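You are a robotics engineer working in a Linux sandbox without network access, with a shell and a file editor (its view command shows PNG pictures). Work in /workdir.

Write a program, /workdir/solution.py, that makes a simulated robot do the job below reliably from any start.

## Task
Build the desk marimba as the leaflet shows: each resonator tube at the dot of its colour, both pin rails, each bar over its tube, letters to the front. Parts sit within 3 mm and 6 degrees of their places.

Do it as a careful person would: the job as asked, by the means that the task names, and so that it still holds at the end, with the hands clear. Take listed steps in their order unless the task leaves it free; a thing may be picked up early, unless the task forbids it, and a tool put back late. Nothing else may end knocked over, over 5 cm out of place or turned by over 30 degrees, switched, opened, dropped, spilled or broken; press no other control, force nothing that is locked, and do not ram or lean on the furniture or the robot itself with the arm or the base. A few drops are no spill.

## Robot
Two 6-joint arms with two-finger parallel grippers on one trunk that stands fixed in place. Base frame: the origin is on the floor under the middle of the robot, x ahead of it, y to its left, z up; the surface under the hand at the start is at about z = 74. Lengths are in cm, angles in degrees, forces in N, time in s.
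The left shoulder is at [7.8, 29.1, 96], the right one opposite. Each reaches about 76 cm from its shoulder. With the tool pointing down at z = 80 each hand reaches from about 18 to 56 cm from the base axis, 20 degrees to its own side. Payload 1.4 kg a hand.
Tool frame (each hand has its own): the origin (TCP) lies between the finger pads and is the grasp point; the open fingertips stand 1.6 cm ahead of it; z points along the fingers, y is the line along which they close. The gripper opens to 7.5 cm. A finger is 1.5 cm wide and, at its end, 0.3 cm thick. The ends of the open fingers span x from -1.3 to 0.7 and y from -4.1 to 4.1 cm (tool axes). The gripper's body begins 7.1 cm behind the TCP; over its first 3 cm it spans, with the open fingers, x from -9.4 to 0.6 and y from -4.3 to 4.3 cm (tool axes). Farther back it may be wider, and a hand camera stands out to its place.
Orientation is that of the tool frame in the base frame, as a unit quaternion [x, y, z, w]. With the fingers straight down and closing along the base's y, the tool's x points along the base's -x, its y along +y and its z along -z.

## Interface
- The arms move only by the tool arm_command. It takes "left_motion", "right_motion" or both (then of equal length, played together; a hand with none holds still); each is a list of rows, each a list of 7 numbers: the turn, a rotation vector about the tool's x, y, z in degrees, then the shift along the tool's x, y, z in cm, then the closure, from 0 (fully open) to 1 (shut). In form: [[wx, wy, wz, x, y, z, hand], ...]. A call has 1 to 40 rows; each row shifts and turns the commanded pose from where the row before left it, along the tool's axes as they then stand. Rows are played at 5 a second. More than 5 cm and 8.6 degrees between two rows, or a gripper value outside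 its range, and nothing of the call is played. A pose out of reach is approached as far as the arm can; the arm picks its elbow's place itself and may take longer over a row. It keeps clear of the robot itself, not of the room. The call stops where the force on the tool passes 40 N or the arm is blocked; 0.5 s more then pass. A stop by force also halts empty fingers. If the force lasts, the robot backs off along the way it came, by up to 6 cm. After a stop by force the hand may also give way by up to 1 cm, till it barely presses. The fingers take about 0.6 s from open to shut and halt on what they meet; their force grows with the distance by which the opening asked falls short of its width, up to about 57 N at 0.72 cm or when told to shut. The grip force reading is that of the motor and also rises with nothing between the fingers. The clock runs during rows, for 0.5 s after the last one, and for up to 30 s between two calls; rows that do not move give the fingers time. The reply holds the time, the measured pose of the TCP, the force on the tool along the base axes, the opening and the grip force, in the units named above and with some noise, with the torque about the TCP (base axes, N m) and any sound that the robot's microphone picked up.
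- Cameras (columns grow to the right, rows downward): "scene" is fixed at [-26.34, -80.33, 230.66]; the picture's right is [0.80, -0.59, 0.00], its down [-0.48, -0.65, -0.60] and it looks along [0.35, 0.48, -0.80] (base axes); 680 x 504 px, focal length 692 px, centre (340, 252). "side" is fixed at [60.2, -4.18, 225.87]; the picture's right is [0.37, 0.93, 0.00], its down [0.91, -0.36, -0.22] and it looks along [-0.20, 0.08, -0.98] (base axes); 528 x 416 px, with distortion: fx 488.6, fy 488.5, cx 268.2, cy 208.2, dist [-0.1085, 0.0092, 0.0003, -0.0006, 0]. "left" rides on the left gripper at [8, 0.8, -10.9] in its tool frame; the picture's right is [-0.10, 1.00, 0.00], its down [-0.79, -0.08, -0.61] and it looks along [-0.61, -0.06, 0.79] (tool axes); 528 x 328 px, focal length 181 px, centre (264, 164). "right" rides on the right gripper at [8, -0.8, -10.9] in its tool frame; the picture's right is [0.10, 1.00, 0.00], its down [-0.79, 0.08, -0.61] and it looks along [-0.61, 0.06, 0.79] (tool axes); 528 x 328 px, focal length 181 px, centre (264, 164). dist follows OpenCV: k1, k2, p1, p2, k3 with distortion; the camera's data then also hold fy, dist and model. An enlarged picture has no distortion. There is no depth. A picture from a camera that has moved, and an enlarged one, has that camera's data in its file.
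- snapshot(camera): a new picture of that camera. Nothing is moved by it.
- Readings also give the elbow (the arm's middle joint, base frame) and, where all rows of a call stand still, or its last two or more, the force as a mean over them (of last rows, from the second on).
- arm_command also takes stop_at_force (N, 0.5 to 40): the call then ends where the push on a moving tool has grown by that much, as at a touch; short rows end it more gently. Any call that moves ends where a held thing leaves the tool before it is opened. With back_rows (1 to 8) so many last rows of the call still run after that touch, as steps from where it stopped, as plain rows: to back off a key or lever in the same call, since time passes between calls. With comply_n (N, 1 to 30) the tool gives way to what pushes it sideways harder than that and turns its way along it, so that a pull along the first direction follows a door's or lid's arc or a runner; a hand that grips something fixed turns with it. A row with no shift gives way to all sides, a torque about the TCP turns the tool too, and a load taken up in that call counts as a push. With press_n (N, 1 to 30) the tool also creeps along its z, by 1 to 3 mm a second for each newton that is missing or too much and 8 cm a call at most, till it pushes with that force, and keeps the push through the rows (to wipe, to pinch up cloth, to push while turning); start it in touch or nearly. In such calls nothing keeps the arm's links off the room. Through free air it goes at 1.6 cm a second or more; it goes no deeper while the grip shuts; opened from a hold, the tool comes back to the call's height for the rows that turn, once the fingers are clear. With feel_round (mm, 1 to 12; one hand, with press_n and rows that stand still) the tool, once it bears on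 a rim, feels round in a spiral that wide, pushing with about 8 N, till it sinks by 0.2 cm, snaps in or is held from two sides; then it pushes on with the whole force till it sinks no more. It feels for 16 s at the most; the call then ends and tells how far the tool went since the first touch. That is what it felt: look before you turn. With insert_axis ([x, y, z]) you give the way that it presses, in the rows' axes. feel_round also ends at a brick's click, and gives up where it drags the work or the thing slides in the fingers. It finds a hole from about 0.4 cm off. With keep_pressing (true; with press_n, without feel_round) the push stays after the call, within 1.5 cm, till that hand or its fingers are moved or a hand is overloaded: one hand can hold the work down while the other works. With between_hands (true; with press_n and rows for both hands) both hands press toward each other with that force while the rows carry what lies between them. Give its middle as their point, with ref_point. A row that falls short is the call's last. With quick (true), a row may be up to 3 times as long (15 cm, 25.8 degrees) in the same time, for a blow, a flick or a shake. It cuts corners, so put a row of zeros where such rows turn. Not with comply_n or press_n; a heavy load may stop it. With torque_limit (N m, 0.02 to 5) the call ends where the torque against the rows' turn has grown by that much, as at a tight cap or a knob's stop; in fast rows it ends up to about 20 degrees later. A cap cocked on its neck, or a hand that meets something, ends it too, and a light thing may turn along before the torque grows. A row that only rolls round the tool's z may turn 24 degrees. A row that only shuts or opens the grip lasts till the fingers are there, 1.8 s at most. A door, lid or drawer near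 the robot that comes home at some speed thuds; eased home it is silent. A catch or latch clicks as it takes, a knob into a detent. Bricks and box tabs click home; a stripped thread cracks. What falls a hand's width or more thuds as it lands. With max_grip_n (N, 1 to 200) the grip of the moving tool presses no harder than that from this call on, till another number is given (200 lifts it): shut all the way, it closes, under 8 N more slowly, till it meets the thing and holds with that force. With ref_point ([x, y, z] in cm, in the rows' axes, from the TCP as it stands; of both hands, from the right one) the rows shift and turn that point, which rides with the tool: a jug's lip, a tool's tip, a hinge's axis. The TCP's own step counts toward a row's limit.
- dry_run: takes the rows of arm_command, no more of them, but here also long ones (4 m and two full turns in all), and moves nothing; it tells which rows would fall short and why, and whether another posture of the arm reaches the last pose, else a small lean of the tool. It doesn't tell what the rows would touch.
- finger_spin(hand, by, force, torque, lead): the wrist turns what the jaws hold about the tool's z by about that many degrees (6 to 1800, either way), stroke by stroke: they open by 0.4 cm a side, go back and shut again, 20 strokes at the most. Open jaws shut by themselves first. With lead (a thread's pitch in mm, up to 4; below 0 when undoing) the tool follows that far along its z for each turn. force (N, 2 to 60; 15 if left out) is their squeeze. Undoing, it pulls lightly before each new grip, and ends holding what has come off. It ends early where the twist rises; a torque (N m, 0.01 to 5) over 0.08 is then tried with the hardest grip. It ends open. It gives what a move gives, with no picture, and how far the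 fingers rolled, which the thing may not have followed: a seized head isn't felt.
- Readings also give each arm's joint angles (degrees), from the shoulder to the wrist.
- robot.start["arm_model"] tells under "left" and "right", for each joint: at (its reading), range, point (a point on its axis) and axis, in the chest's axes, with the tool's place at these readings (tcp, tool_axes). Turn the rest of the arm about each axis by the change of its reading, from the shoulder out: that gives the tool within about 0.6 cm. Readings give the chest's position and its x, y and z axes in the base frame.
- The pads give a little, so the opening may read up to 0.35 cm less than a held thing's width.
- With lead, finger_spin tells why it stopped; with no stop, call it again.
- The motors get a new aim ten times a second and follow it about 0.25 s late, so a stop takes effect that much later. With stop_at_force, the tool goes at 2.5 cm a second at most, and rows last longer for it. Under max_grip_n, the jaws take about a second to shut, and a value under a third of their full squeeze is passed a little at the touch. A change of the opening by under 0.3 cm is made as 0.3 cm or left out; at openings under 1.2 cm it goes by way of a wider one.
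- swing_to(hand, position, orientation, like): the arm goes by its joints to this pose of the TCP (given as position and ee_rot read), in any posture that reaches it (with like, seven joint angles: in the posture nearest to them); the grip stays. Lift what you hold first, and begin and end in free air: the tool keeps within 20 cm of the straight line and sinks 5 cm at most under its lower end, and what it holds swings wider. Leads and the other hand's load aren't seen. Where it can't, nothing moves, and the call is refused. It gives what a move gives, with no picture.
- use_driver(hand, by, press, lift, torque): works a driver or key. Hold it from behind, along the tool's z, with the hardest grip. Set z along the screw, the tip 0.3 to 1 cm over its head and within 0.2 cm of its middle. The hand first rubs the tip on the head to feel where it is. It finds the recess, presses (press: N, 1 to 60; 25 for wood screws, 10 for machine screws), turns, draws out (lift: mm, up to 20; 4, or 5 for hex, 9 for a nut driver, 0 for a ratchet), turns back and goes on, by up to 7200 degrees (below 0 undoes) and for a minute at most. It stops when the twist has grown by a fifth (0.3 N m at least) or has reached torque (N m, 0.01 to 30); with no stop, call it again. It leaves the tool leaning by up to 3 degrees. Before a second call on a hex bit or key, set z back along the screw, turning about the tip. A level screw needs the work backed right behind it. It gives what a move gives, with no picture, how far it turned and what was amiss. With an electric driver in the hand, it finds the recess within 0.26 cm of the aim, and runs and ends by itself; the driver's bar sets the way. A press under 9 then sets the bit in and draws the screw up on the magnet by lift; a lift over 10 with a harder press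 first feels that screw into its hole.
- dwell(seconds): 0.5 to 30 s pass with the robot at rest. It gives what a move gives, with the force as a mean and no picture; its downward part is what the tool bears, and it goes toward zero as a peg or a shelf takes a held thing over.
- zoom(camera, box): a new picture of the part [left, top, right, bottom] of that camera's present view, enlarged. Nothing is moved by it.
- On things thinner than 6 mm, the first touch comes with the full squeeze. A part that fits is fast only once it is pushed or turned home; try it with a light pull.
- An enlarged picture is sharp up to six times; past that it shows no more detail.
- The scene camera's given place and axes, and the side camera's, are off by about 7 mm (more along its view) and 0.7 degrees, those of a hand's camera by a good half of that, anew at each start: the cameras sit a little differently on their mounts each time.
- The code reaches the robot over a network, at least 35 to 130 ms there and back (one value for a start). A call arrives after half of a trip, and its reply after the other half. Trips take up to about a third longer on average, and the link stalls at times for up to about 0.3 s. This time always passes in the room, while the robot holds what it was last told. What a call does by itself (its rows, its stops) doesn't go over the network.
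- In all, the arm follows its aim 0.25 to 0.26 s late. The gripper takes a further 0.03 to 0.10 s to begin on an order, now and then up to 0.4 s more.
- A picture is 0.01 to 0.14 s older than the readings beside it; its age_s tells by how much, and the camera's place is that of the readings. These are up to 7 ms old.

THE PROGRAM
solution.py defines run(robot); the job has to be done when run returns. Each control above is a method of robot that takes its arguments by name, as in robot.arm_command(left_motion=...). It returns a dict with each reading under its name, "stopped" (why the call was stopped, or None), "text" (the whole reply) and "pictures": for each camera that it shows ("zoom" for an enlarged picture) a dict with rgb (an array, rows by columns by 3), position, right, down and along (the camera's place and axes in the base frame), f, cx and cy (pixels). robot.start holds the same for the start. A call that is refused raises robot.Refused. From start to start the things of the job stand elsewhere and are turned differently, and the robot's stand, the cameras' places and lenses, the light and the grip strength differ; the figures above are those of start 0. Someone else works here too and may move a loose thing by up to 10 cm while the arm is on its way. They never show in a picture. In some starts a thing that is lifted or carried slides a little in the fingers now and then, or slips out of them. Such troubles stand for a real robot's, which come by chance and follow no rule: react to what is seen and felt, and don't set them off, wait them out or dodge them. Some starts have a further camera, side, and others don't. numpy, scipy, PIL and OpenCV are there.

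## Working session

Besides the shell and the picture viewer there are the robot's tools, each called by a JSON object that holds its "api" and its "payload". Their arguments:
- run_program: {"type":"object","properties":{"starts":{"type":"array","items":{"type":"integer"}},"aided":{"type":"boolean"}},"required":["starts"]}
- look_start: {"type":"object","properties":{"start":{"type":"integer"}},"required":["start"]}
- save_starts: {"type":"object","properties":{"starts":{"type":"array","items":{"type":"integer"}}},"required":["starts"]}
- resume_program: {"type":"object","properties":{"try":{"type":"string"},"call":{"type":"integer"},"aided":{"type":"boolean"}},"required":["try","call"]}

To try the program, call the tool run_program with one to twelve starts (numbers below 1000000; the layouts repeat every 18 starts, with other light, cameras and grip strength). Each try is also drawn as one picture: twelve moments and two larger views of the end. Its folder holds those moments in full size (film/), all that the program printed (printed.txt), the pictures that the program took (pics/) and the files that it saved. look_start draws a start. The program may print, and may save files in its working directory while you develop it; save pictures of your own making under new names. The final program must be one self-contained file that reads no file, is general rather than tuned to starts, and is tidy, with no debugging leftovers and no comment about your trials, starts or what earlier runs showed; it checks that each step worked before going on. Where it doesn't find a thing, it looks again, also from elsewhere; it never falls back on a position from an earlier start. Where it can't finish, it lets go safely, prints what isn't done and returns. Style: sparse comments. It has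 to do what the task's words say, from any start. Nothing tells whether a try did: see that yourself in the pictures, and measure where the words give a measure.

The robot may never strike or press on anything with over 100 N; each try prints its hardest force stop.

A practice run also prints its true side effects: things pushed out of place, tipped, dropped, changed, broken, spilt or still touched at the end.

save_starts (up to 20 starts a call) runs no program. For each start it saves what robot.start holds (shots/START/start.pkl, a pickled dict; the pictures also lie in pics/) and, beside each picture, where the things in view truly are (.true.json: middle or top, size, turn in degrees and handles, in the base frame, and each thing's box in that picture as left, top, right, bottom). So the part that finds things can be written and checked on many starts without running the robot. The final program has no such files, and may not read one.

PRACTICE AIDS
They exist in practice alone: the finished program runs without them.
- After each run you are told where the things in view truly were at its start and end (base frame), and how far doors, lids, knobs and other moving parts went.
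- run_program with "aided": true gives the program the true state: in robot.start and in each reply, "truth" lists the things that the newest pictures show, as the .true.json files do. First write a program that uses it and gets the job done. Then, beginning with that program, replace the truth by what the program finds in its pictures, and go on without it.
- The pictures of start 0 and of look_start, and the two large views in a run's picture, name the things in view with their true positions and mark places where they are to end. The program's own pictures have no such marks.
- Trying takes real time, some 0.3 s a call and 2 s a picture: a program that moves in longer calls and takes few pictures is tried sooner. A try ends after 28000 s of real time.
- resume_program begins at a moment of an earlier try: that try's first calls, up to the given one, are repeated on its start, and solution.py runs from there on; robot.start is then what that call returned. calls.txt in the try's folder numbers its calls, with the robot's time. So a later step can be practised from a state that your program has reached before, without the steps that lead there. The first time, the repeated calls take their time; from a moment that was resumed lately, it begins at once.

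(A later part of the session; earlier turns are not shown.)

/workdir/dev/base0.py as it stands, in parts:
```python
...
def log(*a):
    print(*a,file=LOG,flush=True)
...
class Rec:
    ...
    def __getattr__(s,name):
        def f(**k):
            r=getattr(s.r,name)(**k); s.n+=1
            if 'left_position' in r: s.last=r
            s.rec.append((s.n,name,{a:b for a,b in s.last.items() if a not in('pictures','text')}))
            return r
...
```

View /tmp/a.png

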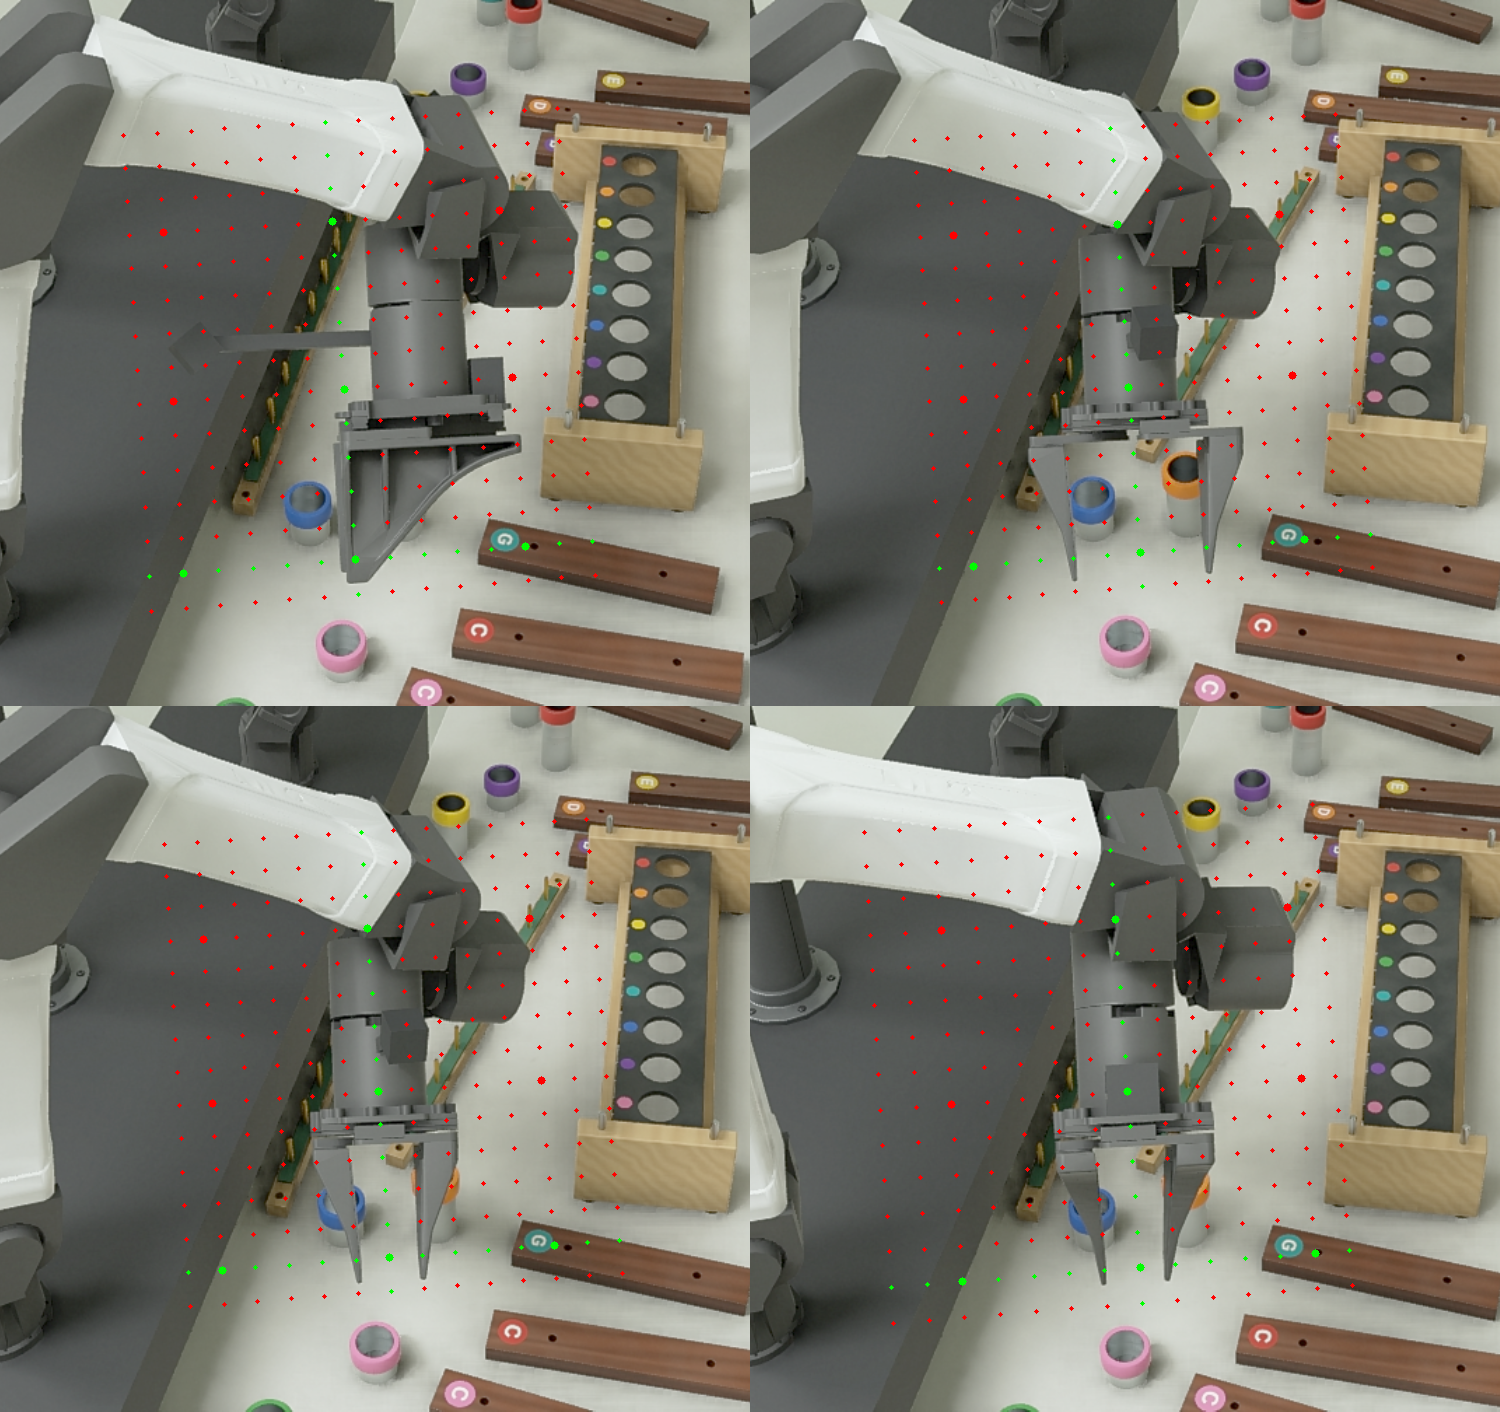

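```bash
cd /workdir; mkdir -p src; cat > src/a_geometry.py <<'E'
"""Builds the desk marimba: tubes, then pin rails, then bars.

Parts are found by fitting 3-D models to the hand cameras' pictures. A held part and the frame
are fitted in the same pictures, so their relative pose does not depend on the arm's readings.
"""
import itertools
from collections import namedtuple

import cv2
import numpy as np
from scipy.spatial.transform import Rotation

# ---------------------------------------------------------------- rigid poses

UP = np.array([0.0, 0.0, 1.0])


def rigid(rot=np.eye(3), at=(0, 0, 0)):
    pose = np.eye(4)
    pose[:3, :3], pose[:3, 3] = rot, at
    return pose


def turn(*degrees):
    return Rotation.from_rotvec(np.ravel(degrees), degrees=True).as_matrix()


def turn_of(rot):
    return Rotation.from_matrix(rot[:3, :3]).as_rotvec(degrees=True)


def planar(x, y, z, yaw=0.0):
    return rigid(turn(0, 0, yaw), (x, y, z))


def inverse(pose):
    return rigid(pose[:3, :3].T, -pose[:3, :3].T @ pose[:3, 3])


def apply(pose, points):
    return np.asarray(points, float) @ pose[:3, :3].T + pose[:3, 3]


def shifted(pose, by):
    return rigid(pose[:3, :3], pose[:3, 3] + by)


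def raised(pose, by):
    return shifted(pose, by * UP)


def turned(pose, rot, about):
    return rigid(rot @ pose[:3, :3], rot @ (pose[:3, 3] - about) + about)


def blend(a, b, share):
    rot = a[:3, :3] @ turn(share * turn_of(a[:3, :3].T @ b[:3, :3]))
    return rigid(rot, a[:3, 3] + share * (b[:3, 3] - a[:3, 3]))


def norm(v):
    return np.linalg.norm(v, axis=-1)


def unit(v):
    return v / np.maximum(norm(v), 1e-9)[..., None]


def wrap(degrees):
    return (degrees + 180) % 360 - 180


def heading(v):
    return np.degrees(np.arctan2(v[1], v[0]))


def lean(pose):
    return np.degrees(np.arccos(np.clip(pose[2, 2], -1, 1)))


def ring(x, y, z, radius, count):
    a = (np.arange(count) + 0.5) * 2 * np.pi / count
    return np.stack([x + radius * np.cos(a), y + radius * np.sin(a), np.full(count, float(z))], 1)


def grid(xs, ys, zs):
    return np.array(list(itertools.product(xs, ys, zs)), float)


E
cat > src/c_vision.py <<'E'
# ---------------------------------------------------------------- seeing


def cast(solid, origin, rays):
    """Depth at which each ray meets the solid, inf where it misses."""
    o = origin - (solid.x, solid.y, 0)
    rays = np.where(np.abs(rays) < 1e-9, 1e-9, rays)
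    a, b = (solid.low - o[2]) / rays[:, 2], (solid.high - o[2]) / rays[:, 2]
    near, far = np.minimum(a, b), np.maximum(a, b)
    if solid.round:
        square, middle = (rays[:, :2] ** 2).sum(1), -rays[:, :2] @ o[:2]
        gap = middle ** 2 - square * (o[:2] @ o[:2] - solid.half[0] ** 2)
        root = np.sqrt(np.maximum(gap, 0))
        near = np.maximum(near, (middle - root) / square)
        far = np.minimum(far, (middle + root) / square)
    else:
        for i in (0, 1):
            a, b = (-solid.half[i] - o[i]) / rays[:, i], (solid.half[i] - o[i]) / rays[:, i]
            near, far = np.maximum(near, np.minimum(a, b)), np.minimum(far, np.maximum(a, b))
    hit = (near < far) & (near > 0)
    in_hole = np.zeros(len(rays), bool)
    for x, y, radius in solid.holes:
        enters = norm(o[:2] + near[:, None] * rays[:, :2] - (x, y)) < radius
        leaves = norm(o[:2] + far[:, None] * rays[:, :2] - (x, y)) < radius
        hit &= ~(enters & leaves)
        in_hole |= enters
    return np.where(hit, near, np.inf), in_hole


def outline(solid, eye, step):
    """Points and tangents along the solid's edges as seen from the eye."""
    points, tangents = [], []

    def line(a, b):
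        a, b = np.array(a, float), np.array(b, float)
        count = int(norm(b - a) / step + 0.5)
        if count:
            points.append(a + np.outer((np.arange(count) + 0.5) / count, b - a))
            tangents.append(np.tile(unit(b - a), (count, 1)))

    def circle(x, y, z, radius):
        rim = ring(x, y, z, radius, max(14, int(2 * np.pi * radius / step)))
        points.append(rim)
        tangents.append(np.cross(UP, rim - (x, y, z)) / radius)

    levels = (solid.high, solid.low) if solid.high - solid.low > 0.25 else (solid.high,)
    if solid.round:
        radius = solid.half[0]
        for z in levels if radius > 0.35 else ():
            circle(0, 0, z, radius)
        to_eye = eye[:2] - (solid.x, solid.y)
        if norm(to_eye) > radius:
            for side in (-1, 1):
                a = np.radians(heading(to_eye)) + side * np.arccos(radius / norm(to_eye))
                x, y = radius * np.cos(a), radius * np.sin(a)
                line((x, y, solid.low), (x, y, solid.high))
    else:
        corners = np.array([(-1, -1), (1, -1), (1, 1), (-1, 1)]) * solid.half
        for a, b in zip(corners, np.roll(corners, 1, 0)):
            line((*a, solid.low), (*a, solid.high))
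            for z in levels:
                line((*a, z), (*b, z))
    for (x, y, radius), z in itertools.product(solid.holes, levels):
        circle(x, y, z, radius)
    if not points:
        return np.zeros((0, 3)), np.zeros((0, 3))
    return np.vstack(points) + (solid.x, solid.y, 0), np.vstack(tangents)


def shade(rgb):
    """Red share, blue share and log brightness of white-balanced colours."""
    rgb = rgb + 0.03
    total = rgb.sum(-1)
    return np.stack([rgb[..., 0] / total, rgb[..., 2] / total, np.log(total / 3)], -1)


def likeness(shades, material):
    off = shades - SHADE_MEAN[material]
    far = (np.einsum("...i,...ij->...j", off, SHADE_WEIGHT[material]) * off).sum(-1)
    return (1 + far / 6) ** -4.0


class View:
    """One picture, with the camera's pose in the base frame."""

    def __init__(self, picture, pose, white, hidden=()):
        self.rgb = picture["rgb"].astype(np.float32) / np.asarray(white, np.float32)
        self.f, self.centre = picture["f"], np.array([picture["cx"], picture["cy"]])
        self.size = np.array(self.rgb.shape[1::-1])
        self.pose = pose
        self.free = np.ones(self.rgb.shape[:2], np.uint8)
        for corners in hidden:
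            hull = cv2.convexHull(np.clip(self.project(corners), -1e4, 1e4).astype(np.int32))
            cv2.fillConvexPoly(self.free, hull, 0)
        self.free[[0, 1, -2, -1]] = 0
        self.free[:, [0, 1, -2, -1]] = 0
        self._shares = None

    def project(self, points):
        q = (points - self.pose[:3, 3]) @ self.pose[:3, :3]
        return self.centre + self.f * q[..., :2] / np.maximum(q[..., 2:], 0.05)

    def rays(self, pixels):
        flat = (pixels - self.centre) / self.f
        return np.c_[flat, np.ones(len(flat))] @ self.pose[:3, :3].T

    def at_height(self, pixels, z):
        rays = self.rays(pixels)
        depth = (z - self.pose[2, 3]) / np.minimum(rays[:, 2], -1e-3)
        return self.pose[:3, 3] + rays * depth[:, None]

    def cells(self, pixels):
        cell = np.clip(pixels, 0, self.size - 1).astype(int)
        return cell[..., 1], cell[..., 0]

    def sees(self, pixels):
        return self.free[self.cells(pixels)] > 0

    def colours(self, pixels):
        pixels = (pixels - 0.5).astype(np.float32)
        return cv2.remap(self.rgb, pixels[..., 0], pixels[..., 1], cv2.INTER_LINEAR,
                         borderMode=cv2.BORDER_REPLICATE)

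    @property
    def shares(self):
        """For each material, how likely each pixel shows it."""
        if self._shares is None:
            shades = shade(cv2.GaussianBlur(self.rgb, (0, 0), 0.7))
            like = np.stack([likeness(shades, m) for m in range(len(SHADE_MEAN))])
            self._shares = like / (like.sum(0) + 1e-4)
        return self._shares


def visible_edges(view, bodies, others, step):
    """Edge points of the bodies that part two materials, with the materials on either side.

    Bodies and others are lists of (solids, pose); others only hide or back the edges.
    """
    eye = view.pose[:3, 3]
    points, tangents, owners, index = [], [], [], 0
    for solids, pose in bodies:
        local = apply(inverse(pose), eye)
        for solid in solids:
            p, t = outline(solid, local, step)
            points.append(apply(pose, p))
            tangents.append(t @ pose[:3, :3].T)
            owners.append(np.full(len(p), index))
            index += 1
    points, tangents, owners = np.vstack(points), np.vstack(tangents), np.concatenate(owners)
    keep = view.sees(view.project(points))
    points, tangents, owners = points[keep], tangents[keep], owners[keep]
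    pixels = view.project(points)
    normals = unit(view.project(points + 0.01 * tangents) - pixels)[:, ::-1] * (1, -1)
    rays = view.rays(np.vstack([pixels + s * normals for s in (-2.0, -0.3, 0.3, 2.0)]))
    depth, material = np.full(len(rays), np.inf), np.full(len(rays), GREY)
    owner, index = np.full(len(rays), -1), 0
    for solids, pose in list(bodies) + list(others):
        local, local_rays = apply(inverse(pose), eye), rays @ pose[:3, :3]
        for solid in solids:
            d, in_hole = cast(solid, local, local_rays)
            nearer = d < depth
            depth[nearer] = d[nearer]
            material[nearer] = np.where(in_hole[nearer], solid.lining, solid.material)
            owner[nearer] = np.where(in_hole[nearer], -1, index)
            index += 1
    depth, material, owner = depth.reshape(4, -1), material.reshape(4, -1), owner.reshape(4, -1)
    flip = owner[1] != owners
    normals[flip] *= -1
    for table in (depth, material, owner):
        table[:, flip] = table[::-1, flip]
    own_depth = (points - eye) @ view.pose[:3, 2]
    keep = ((owner[1] == owners) & (material[0] == material[1]) & (material[2] == material[3])
            & CONTRAST[material[1], material[2]]
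            & (depth[1] > own_depth - 0.6) & (depth[2] > own_depth - 0.3))
    return points[keep], normals[keep], material[1, keep], material[2, keep], owners[keep]


def match_edges(view, points, normals, inner, outer, reach):
    """Offset along each normal, in pixels, of the matching edge, and how sure the match is."""
    pixels = view.project(points)
    steps = np.arange(-reach - 3, reach + 4.0)
    line = pixels[:, None] + steps[:, None] * normals[:, None]
    along = (normals[:, ::-1] * (1, -1))[:, None]
    rgb = (view.colours(line - along) + view.colours(line) + view.colours(line + along)) / 3
    shades = shade(rgb)
    own, other = likeness(shades, inner[:, None]), likeness(shades, outer[:, None])
    inside = own / (own + other + 0.003)
    outside = (other + 0.001) / (own + other + 0.003)
    slope = norm(rgb[:, 2:] - rgb[:, :-2])
    contrast = slope / (norm(rgb[:, 2:] + rgb[:, :-2]) / 2 + 0.1)
    left, mid, right = slope[:, 1:-3], slope[:, 2:-2], slope[:, 3:-1]
    seen = view.sees(line)
    sure = (np.maximum(inside[:, 1:-5], inside[:, :-6]) * np.maximum(outside[:, 5:-1], outside[:, 6:])
            * np.tanh(contrast[:, 2:-2] / 0.2) * ((mid >= left) & (mid > right))
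            * (seen[:, :-6] & seen[:, 6:]))
    best = np.argmax(sure * np.exp(-0.7 * (steps[3:-3] / reach) ** 2), 1)
    at = np.arange(len(best)), best
    fine = 0.5 * (right[at] - left[at]) / np.maximum(2 * mid[at] - left[at] - right[at], 1e-6)
    return steps[3:-3][best] + np.clip(fine, -0.5, 0.5), sure[at]


Fit = namedtuple("Fit", "pose quality count")


def fit(views, bodies, pose, loose, others=(), search=1.0, step=0.4):
    """Refines the pose of rigidly joined bodies by their edges.

    loose gives the spread of the starting pose: tilt and yaw in degrees, sideways and height in cm.
    Quality is the share of the expected edges that was found in place.
    """
    start = pose
    weight = np.diag(1 / np.array([loose[0], loose[0], loose[1], loose[2], loose[2], loose[3]]) ** 2)
    spans = [s for s in (search, search, search / 2, search / 4) if s > 0.2] + [0.2, 0.15]
    quality, count = 0.0, 0
    for span in spans:
        placed = [(solids, pose @ at) for solids, at in bodies]
        found, count = [], 0
        for view in views:
            points, normals, inner, outer, _ = visible_edges(view, placed, others, step)
            if len(points):
                scale = view.f / np.median((points - view.pose[:3, 3]) @ view.pose[:3, 2])
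                reach = int(np.clip(span * scale, 3, 45))
                offset, sure = match_edges(view, points, normals, inner, outer, reach)
                target = view.project(points) + offset[:, None] * normals
                good = sure > 0.12
                found.append((view, apply(inverse(pose), points[good]), normals[good], target[good],
                              sure[good], reach))
                count += len(points)
        if sum(len(f[1]) for f in found) < 8:
            return Fit(pose, 0.0, count)
        for tighten in (0.6, 0.4, 0.25, 0.15, 0.15):
            drift = np.r_[turn_of(pose[:3, :3] @ start[:3, :3].T), pose[:3, 3] - start[:3, 3]]
            lhs, rhs, close = weight.copy(), -weight @ drift, 0
            for view, local, normals, target, sure, reach in found:
                points = apply(pose, local)
                error = ((target - view.project(points)) * normals).sum(1)
                q = (points - view.pose[:3, 3]) @ view.pose[:3, :3]
                pull = np.c_[normals, -(normals * q[:, :2]).sum(1) / q[:, 2]] * (view.f / q[:, 2:])
                pull = pull @ view.pose[:3, :3].T
                rows = np.c_[np.radians(np.cross(points - pose[:3, 3], pull)), pull]
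                spread = max(0.6, tighten * reach)
                w = sure / (1 + (error / spread) ** 2) ** 1.5 / (1 + spread ** 2)
                lhs += rows.T @ (rows * w[:, None])
                rhs += rows.T @ (w * error)
                close += (np.abs(error) < np.maximum(1.0, 0.07 * view.f / q[:, 2])).sum()
            change = np.linalg.solve(lhs, rhs)
            pose = rigid(turn(change[:3]) @ pose[:3, :3], pose[:3, 3] + change[3:])
            quality = close / count
    return Fit(pose, quality, count)


E
cat > dev/boot.py <<'E'
# parametric models for calibration
import numpy as np, json, cv2, glob
exec(open('/workdir/src/a_geometry.py').read())
GREY,BLACK,WOOD,ROSE,FELT,BRASS,METAL,BORE=range(8,16)
RGB=[(160,35,30),(195,100,25),(200,170,35),(45,125,45),(30,120,120),(30,65,150),(90,45,135),(205,100,150),(170,170,170),(33,34,36),(160,120,75),(82,44,32),(35,82,60),(110,80,20),(110,110,110),(35,22,15)]
exec(open('/workdir/src/c_vision.py').read())
SHADE_MEAN=shade(np.array(RGB)/180.).astype(np.float32)
sg=np.tile([.04,.03,.35],(16,1)); sg[8]=[.015,.025,.45]; sg[9]=[.02,.025,.35]; sg[14]=[.02,.025,.8]; sg[15]=[.07,.05,.5]
SHADE_WEIGHT=np.array([np.diag(1/s**2) for s in sg],np.float32)
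CONTRAST=~np.eye(16,dtype=bool)
for a,b in [(GREY,METAL),(WOOD,BRASS)]: CONTRAST[a,b]=CONTRAST[b,a]=False
Solid=namedtuple('Solid','material x y half low high round holes lining')
def box(m,x,y,w,d,lo,hi,holes=(),lining=BORE): return Solid(m,x,y,(w/2,d/2),lo,hi,False,holes,lining)
def rod(m,x,y,r,lo,hi,holes=(),lining=METAL): return Solid(m,x,y,(r,r),lo,hi,True,holes,lining)
FP=dict(pitch=4.2,pw=6.8,pz=7.55,pt=.4,hr=1.58,dy=-2.6,dr=.57,eb=1.6,w1=12.,ez=8.,e0=.3,d0=5.8,d1=4.2,dx=17.7,dwr=.3,sy=3.8,sw=1.2,s0=1.,s1=3.)
def frame(p):
    X=(np.arange(8)-3.5)*p['pitch']
    S=[box(BLACK,0,0,37-2*p['eb'],p['pw'],p['pz']-p['pt'],p['pz'],[(x,0,p['hr']) for x in X],BLACK)]
    S+=[rod(k,X[k],p['dy'],p['dr'],p['pz'],p['pz']+.01) for k in range(8)]
    S+=[box(WOOD,-18.5+p['eb']/2,0,p['eb'],15.2,p['e0'],p['ez']),box(WOOD,18.5-p['eb']/2,0,p['eb'],p['w1'],p['e0'],p['ez'])]
    S+=[box(WOOD,0,s*p['sy'],37-2*p['eb'],p['sw'],p['s0'],p['s1']) for s in(-1,1)]
    S+=[rod(METAL,a*p['dx'],s*p['d0' if a<0 else 'd1'],p['dwr'],p['ez'],9.6) for s in(-1,1) for a in(-1,1)]
    return S
def load(f,hide=True):
    c=json.load(open(f.replace('.png','.json'))); c['rgb']=cv2.imread(f)[:,:,::-1].copy()
    R=np.stack([c['right'],c['down'],c['along']],1); R=Rotation.from_matrix(R).as_matrix()
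    v=View(c,rigid(R,c['position']),WHITE); v.raw=c['rgb']; v.name=f
    if hide:
        for P in ([(205,132),(222,132),(222,250),(300,250),(300,132),(330,132),(420,235),(420,330),(78,330),(78,245)],):
            P=(np.array(P)-[264,164])/181.3*v.f+v.centre; cv2.fillPoly(v.free,[P.astype(np.int32)],0)
    return v
WHITE=(186,181,166)
def draw(v,bodies,others=(),sc=2,step=.3):
    im=cv2.resize(np.clip(v.rgb*180,0,255).astype(np.uint8)[:,:,::-1],None,fx=sc,fy=sc,interpolation=cv2.INTER_CUBIC)
    P,N,a,b,o=visible_edges(v,bodies,others,step)
    if len(P):
      off,su=match_edges(v,P,N,a,b,3)
      for q,f,s in zip(v.project(P),off,su):
        cv2.circle(im,(int((q[0]*sc-.5)*16),int((q[1]*sc-.5)*16)),12,(0,255,0) if s>.12 and abs(f)<1 else (0,0,255),-1,cv2.LINE_AA,4)
    return im
def sheet(ims,cols,f='/tmp/a.png'):
    ims=list(ims)
    while len(ims)%cols: ims.append(ims[0]*0)
    cv2.imwrite(f,np.vstack([np.hstack(ims[i:i+cols]) for i in range(0,len(ims),cols)]))
E
cat > /tmp/t1.py <<'E'
exec(open('/workdir/dev/boot.py').read())
import time,pickle
T0=planar(42.2,9,74,-82); I=np.eye(4); ims=[];res={}
for f in sorted(glob.glob('runs/004*/pics/*right.png')+glob.glob('runs/004*/pics/*left.png')):
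    v=load(f); t=time.time()
    best=max((fit([v],[(frame(FP),I)],turned(T0,turn(a),v.pose[:3,3]+13*v.pose[:3,2]),(4,4,2,2),search=2) for a in [(0,0,0),(3,0,0),(-3,0,0),(0,3,0),(0,-3,0)]),key=lambda r:r.quality)
    E=T0@inverse(best.pose); tcp=v.pose[:3,3]+13.5*v.pose[:3,2]
    if best.count>300:
        print(f[-13:],round(best.quality,2),best.count,turn_of(E).round(1),(apply(E,tcp)-tcp).round(2),tcp.round(0),round(time.time()-t,1))
        if best.quality>.3: res[f]=best.pose
        ims.append(draw(v,[(frame(FP),best.pose)],sc=1.5))
pickle.dump(res,open('/tmp/res.pkl','wb'))
sheet(ims[3:7],2)
E
python3 /tmp/t1.py
```

```text
/000_left.png 0.67 720 [-2.2 -4.9 -1.6] [-0.05 -0.84  0.38] [34. 21. 99.] 0.5
000_right.png 0.87 561 [ 2.  -2.3  0.4] [ 1.16 -0.44 -1.11] [ 31. -30.  99.] 0.5
005_right.png 0.69 799 [ 2.6 -1.7  0.3] [ 0.5   0.11 -0.93] [42. -9. 97.] 0.6
011_right.png 0.67 793 [ 2.4 -1.2  0.2] [ 0.4   0.18 -0.75] [42. -4. 95.] 0.6
017_right.png 0.64 773 [ 3.  -1.8  0.3] [ 0.48  0.3  -0.26] [44.  0. 93.] 0.6
024_right.png 0.76 413 [1.7 1.4 0.6] [ 0.4   0.46 -0.52] [46.  8. 88.] 0.5
030_right.png 0.59 592 [ 1.9 -0.5  0.6] [ 0.05  0.63 -0.75] [44.  7. 90.] 0.5
037_right.png 0.65 494 [ 2.3 -1.1  0.2] [ 0.13  0.55 -0.69] [43.  6. 90.] 0.4
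043_right.png 0.78 312 [ 0.9 -0.1  0.3] [-0.29  0.96 -1.  ] [41. 10. 90.] 0.4
050_right.png 0.68 552 [2.5 0.1 0.7] [ 0.44 -0.12 -0.5 ] [36. -0. 90.] 0.5
056_right.png 0.71 436 [ 2.3 -0.4  0.1] [ 0.47  0.19 -0.72] [30. -0. 90.] 0.4
063_right.png 0.78 485 [1.9 0.6 0.4] [ 0.42  0.34 -0.36] [30. -4. 84.] 0.4
084_right.png 0.72 359 [ 2.5 -2.4  0.1] [ 0.82 -0.11 -1.05] [ 45. -20.  90.] 0.4
105_right.png 0.82 349 [ 2.1 -2.6  0.3] [ 1.07 -0.   -1.25] [ 30. -25.  90.] 0.4
111_right.png 0.88 495 [ 2.3 -2.4  0.6] [ 0.99 -0.17 -1.16] [ 36. -25.  97.] 0.5
/134_left.png 0.76 650 [-2.3 -5.  -1.6] [ 0.03 -0.5   0.28] [44. 22. 96.] 0.5
/140_left.png 0.6 655 [-2.1 -3.3 -1.6] [ 0.03 -1.02  0.6 ] [45. 12. 92.] 0.5
/147_left.png 0.7 352 [-1.5 -2.8 -1.5] [ 0.27 -0.42  0.69] [47. 20. 89.] 0.4
/153_left.png 0.72 372 [-1.4 -0.8 -1.5] [ 0.03 -1.25  1.14] [46.  8. 88.] 0.4
/166_left.png 0.76 429 [-4.2 -2.3 -1.2] [-0.3  -0.91  0.37] [41. 18. 88.] 0.4
/180_left.png 0.67 588 [-1.8 -3.3 -2.2] [ 0.04 -0.8   0.9 ] [38. 20. 90.] 0.5
/186_left.png 0.72 409 [-2.5 -4.4 -1.7] [ 0.18 -0.86  0.33] [30. 20. 90.] 0.4
/199_left.png 0.77 591 [ 1.1 -5.5 -1.5] [-0.24  0.51  0.41] [32. 45. 95.] 0.5
```

View /tmp/a.png

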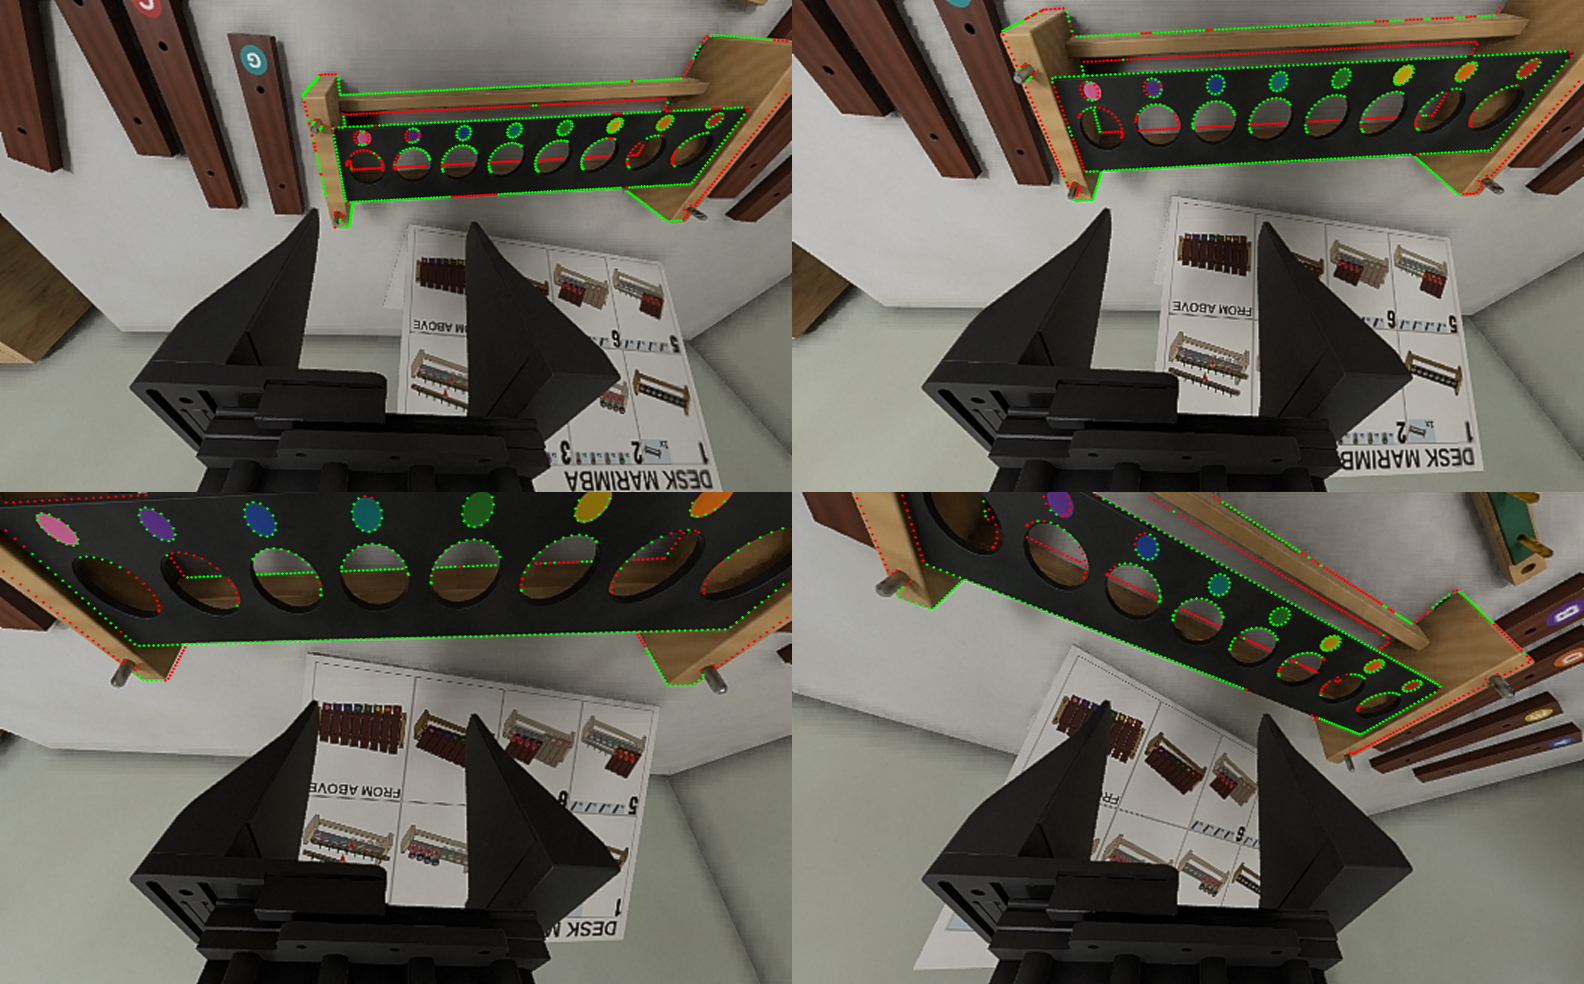

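```bash
cd /workdir; cat >> dev/boot.py <<'E'
from scipy.spatial import cKDTree
I4=np.eye(4)
def bundle(model,P,groups,free,spans=(.5,.4,.3,.2,.15,.1,.1),loose=(3,3,2,2)):
    "groups: list of [views,pose,arg]"
    P=dict(P); starts=[g[1].copy() for g in groups]
    for span in spans:
        n=len(free)+6*len(groups); A=np.zeros((n,n)); b=np.zeros(n); A[np.arange(len(free)),np.arange(len(free))]+=10; E=[]
        for gi,g in enumerate(groups):
            views,T=g[:2]; sl=np.r_[np.arange(len(free)),len(free)+6*gi+np.arange(6)]
            W=1/np.array([loose[0],loose[0],loose[1],loose[2],loose[2],loose[3]])**2
            A[sl[-6:],sl[-6:]]+=W; b[sl[-6:]]-=W*np.r_[turn_of(T[:3,:3]@starts[gi][:3,:3].T),T[:3,3]-starts[gi][:3,3]]
            for v in views:
                X,N,a,o,_=visible_edges(v,[(model(P,*g[2:]),T)],(),.25)
                if len(X)<5: continue
                sc=v.f/np.median((X-v.pose[:3,3])@v.pose[:3,2]); reach=max(3,int(span*sc))
                off,su=match_edges(v,X,N,a,o,reach); px=v.project(X); J=[]
                for k in free:
                    Q=dict(P);Q[k]+=1e-5; X2=visible_edges(v,[(model(Q,*g[2:]),T)],(),.25)[0]
                    d,ix=cKDTree(X2).query(X); J.append(np.where(d<1e-3,((v.project(X2[ix])-px)*N).sum(1)/1e-5,0))
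                for e in np.eye(6)*1e-4:
                    J.append(((v.project((X-T[:3,3])@turn(e[:3]).T+T[:3,3]+e[3:])-px)*N).sum(1)/1e-4)
                J=np.array(J).T; w=(su>.12)*su/(1+(off/max(.7,.4*reach))**2)**1.5*(v.f/362)**2
                A[np.ix_(sl,sl)]+=J.T@(J*w[:,None]); b[sl]+=J.T@(w*off); E+=list(off[su>.12])
        x=np.linalg.solve(A,b)
        for k,d in zip(free,x): P[k]+=d
        for gi,g in enumerate(groups):
            e=x[len(free)+6*gi:][:6]; g[1]=rigid(turn(e[:3])@g[1][:3,:3],g[1][:3,3]+e[3:])
    sd=np.sqrt(np.diag(np.linalg.inv(A)))
    print('med err',np.median(np.abs(E)).round(2),' '.join(f'{k}={P[k]:.3f}({s:.3f})' for k,s in zip(free,sd)))
    return P
def group(f):
    fs=sorted(glob.glob(f.rsplit('/',1)[0]+'/*.png')); i=fs.index(f); out=[f]
    for g in fs[i+1:]:
        if 'zoom' not in g: break
        out.append(g)
    return [load(g) for g in out]
E
cat > /tmp/t2.py <<'E'
exec(open('/workdir/dev/boot.py').read())
import pickle
res=pickle.load(open('/tmp/res.pkl','rb'))
G=[[group(f),T] for f,T in res.items() if '000_' not in f]
FP.update(L=37,W=15.2,sy=4.1,sw=1.,pitch=4.2)
def frame2(p):
    S=frame(p)
    S[9]=box(WOOD,-p['L']/2+p['eb']/2,0,p['eb'],p['W'],p['e0'],p['ez']);S[10]=box(WOOD,p['L']/2-p['eb']/2,0,p['eb'],p['w1'],p['e0'],p['ez'])
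    return S
P=bundle(frame2,FP,G,[k for k in FP if k not in('ez','pitch')])
pickle.dump({g[0][0].name:g[1] for g in G},open('/tmp/res2.pkl','wb'))
sheet([draw(G[i][0][j],[(frame2(P),G[i][1])],sc=1.5) for i,j in[(2,1),(2,3),(3,2),(4,3)]],2)
E
python3 /tmp/t2.py
```

```text
med err 0.19 pw=6.883(0.004) pz=7.376(0.006) pt=0.613(0.008) hr=1.624(0.002) dy=-2.646(0.002) dr=0.569(0.001) eb=1.562(0.004) w1=12.083(0.009) e0=0.040(0.012) d0=5.945(0.017) d1=4.283(0.011) dx=18.003(0.008) dwr=0.280(0.006) sy=4.092(0.002) sw=0.914(0.005) s0=0.667(0.009) s1=3.028(0.010) L=37.513(0.009) W=15.487(0.010)
```

View /tmp/a.png

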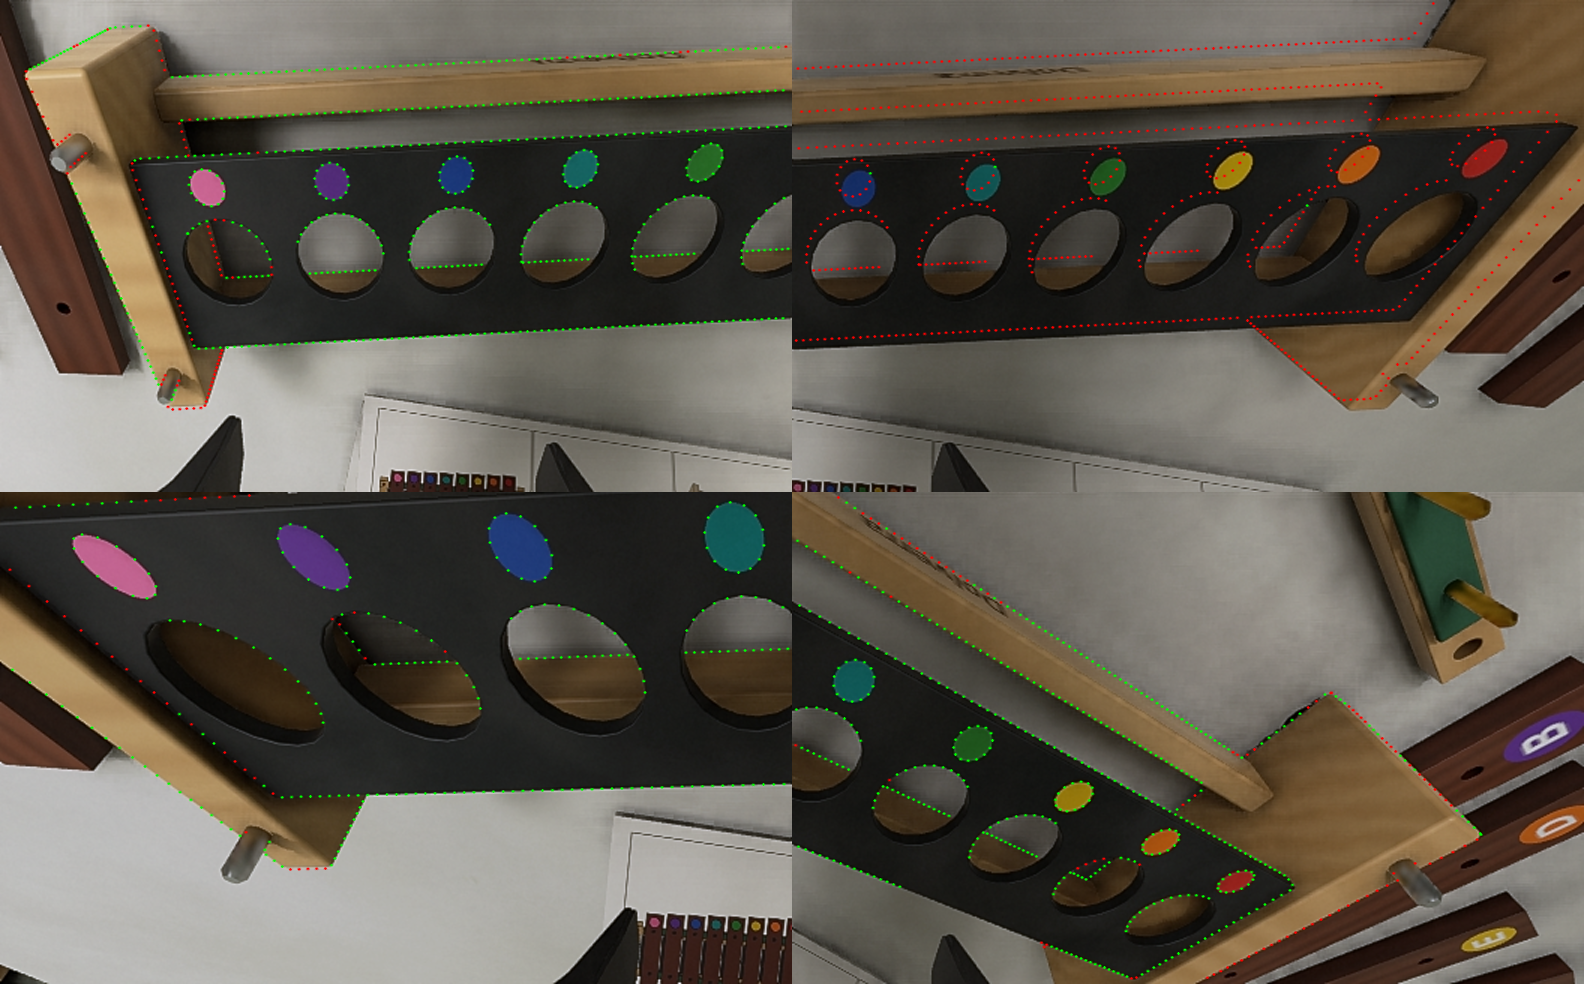

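```bash
cd /workdir; for n in 017_right 018_zoom 019_zoom 020_zoom 024_right 025_zoom 026_zoom 027_zoom; do cat runs/004*/pics/$n.json; echo; done
```

```text
{"position": [34.36, -0.75, 102.17], "right": [-0.1004, 0.995, -0.0043], "down": [0.6921, 0.0729, 0.7182], "along": [0.7148, 0.0692, -0.6959], "f": 181.3, "cx": 264.0, "cy": 164.0, "age_s": 0.038}
{"position": [34.37, -0.75, 102.17], "right": [-0.1003, 0.995, -0.004], "down": [0.6915, 0.0726, 0.7188], "along": [0.7154, 0.0693, -0.6952], "f": 362.7, "cx": 264.0, "cy": 328.0, "age_s": 0.041}
{"position": [34.37, -0.75, 102.17], "right": [-0.1002, 0.995, -0.0041], "down": [0.6913, 0.0726, 0.7189], "along": [0.7155, 0.0693, -0.6951], "f": 362.7, "cx": 528.0, "cy": 328.0, "age_s": 0.034}
{"position": [34.36, -0.76, 102.12], "right": [-0.1002, 0.995, -0.0058], "down": [0.6931, 0.074, 0.717], "along": [0.7138, 0.0679, -0.697], "f": 362.7, "cx": 0.0, "cy": 328.0, "age_s": 0.018}
{"position": [34.18, 7.18, 94.34], "right": [-0.0831, 0.9956, -0.044], "down": [0.4545, 0.0772, 0.8875], "along": [0.8869, 0.0538, -0.4588], "f": 181.3, "cx": 264.0, "cy": 164.0, "age_s": 0.019}
{"position": [34.18, 7.18, 94.34], "right": [-0.0831, 0.9956, -0.044], "down": [0.4545, 0.0772, 0.8875], "along": [0.8869, 0.0538, -0.4588], "f": 362.7, "cx": 264.0, "cy": 328.0, "age_s": 0.046}
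{"position": [34.18, 7.18, 94.34], "right": [-0.0831, 0.9956, -0.044], "down": [0.4545, 0.0772, 0.8875], "along": [0.8869, 0.0538, -0.4588], "f": 362.7, "cx": 528.0, "cy": 328.0, "age_s": 0.016}
{"position": [34.18, 7.18, 94.34], "right": [-0.0831, 0.9956, -0.044], "down": [0.4545, 0.0772, 0.8875], "along": [0.8869, 0.0538, -0.4588], "f": 362.7, "cx": 0.0, "cy": 328.0, "age_s": 0.019}
```

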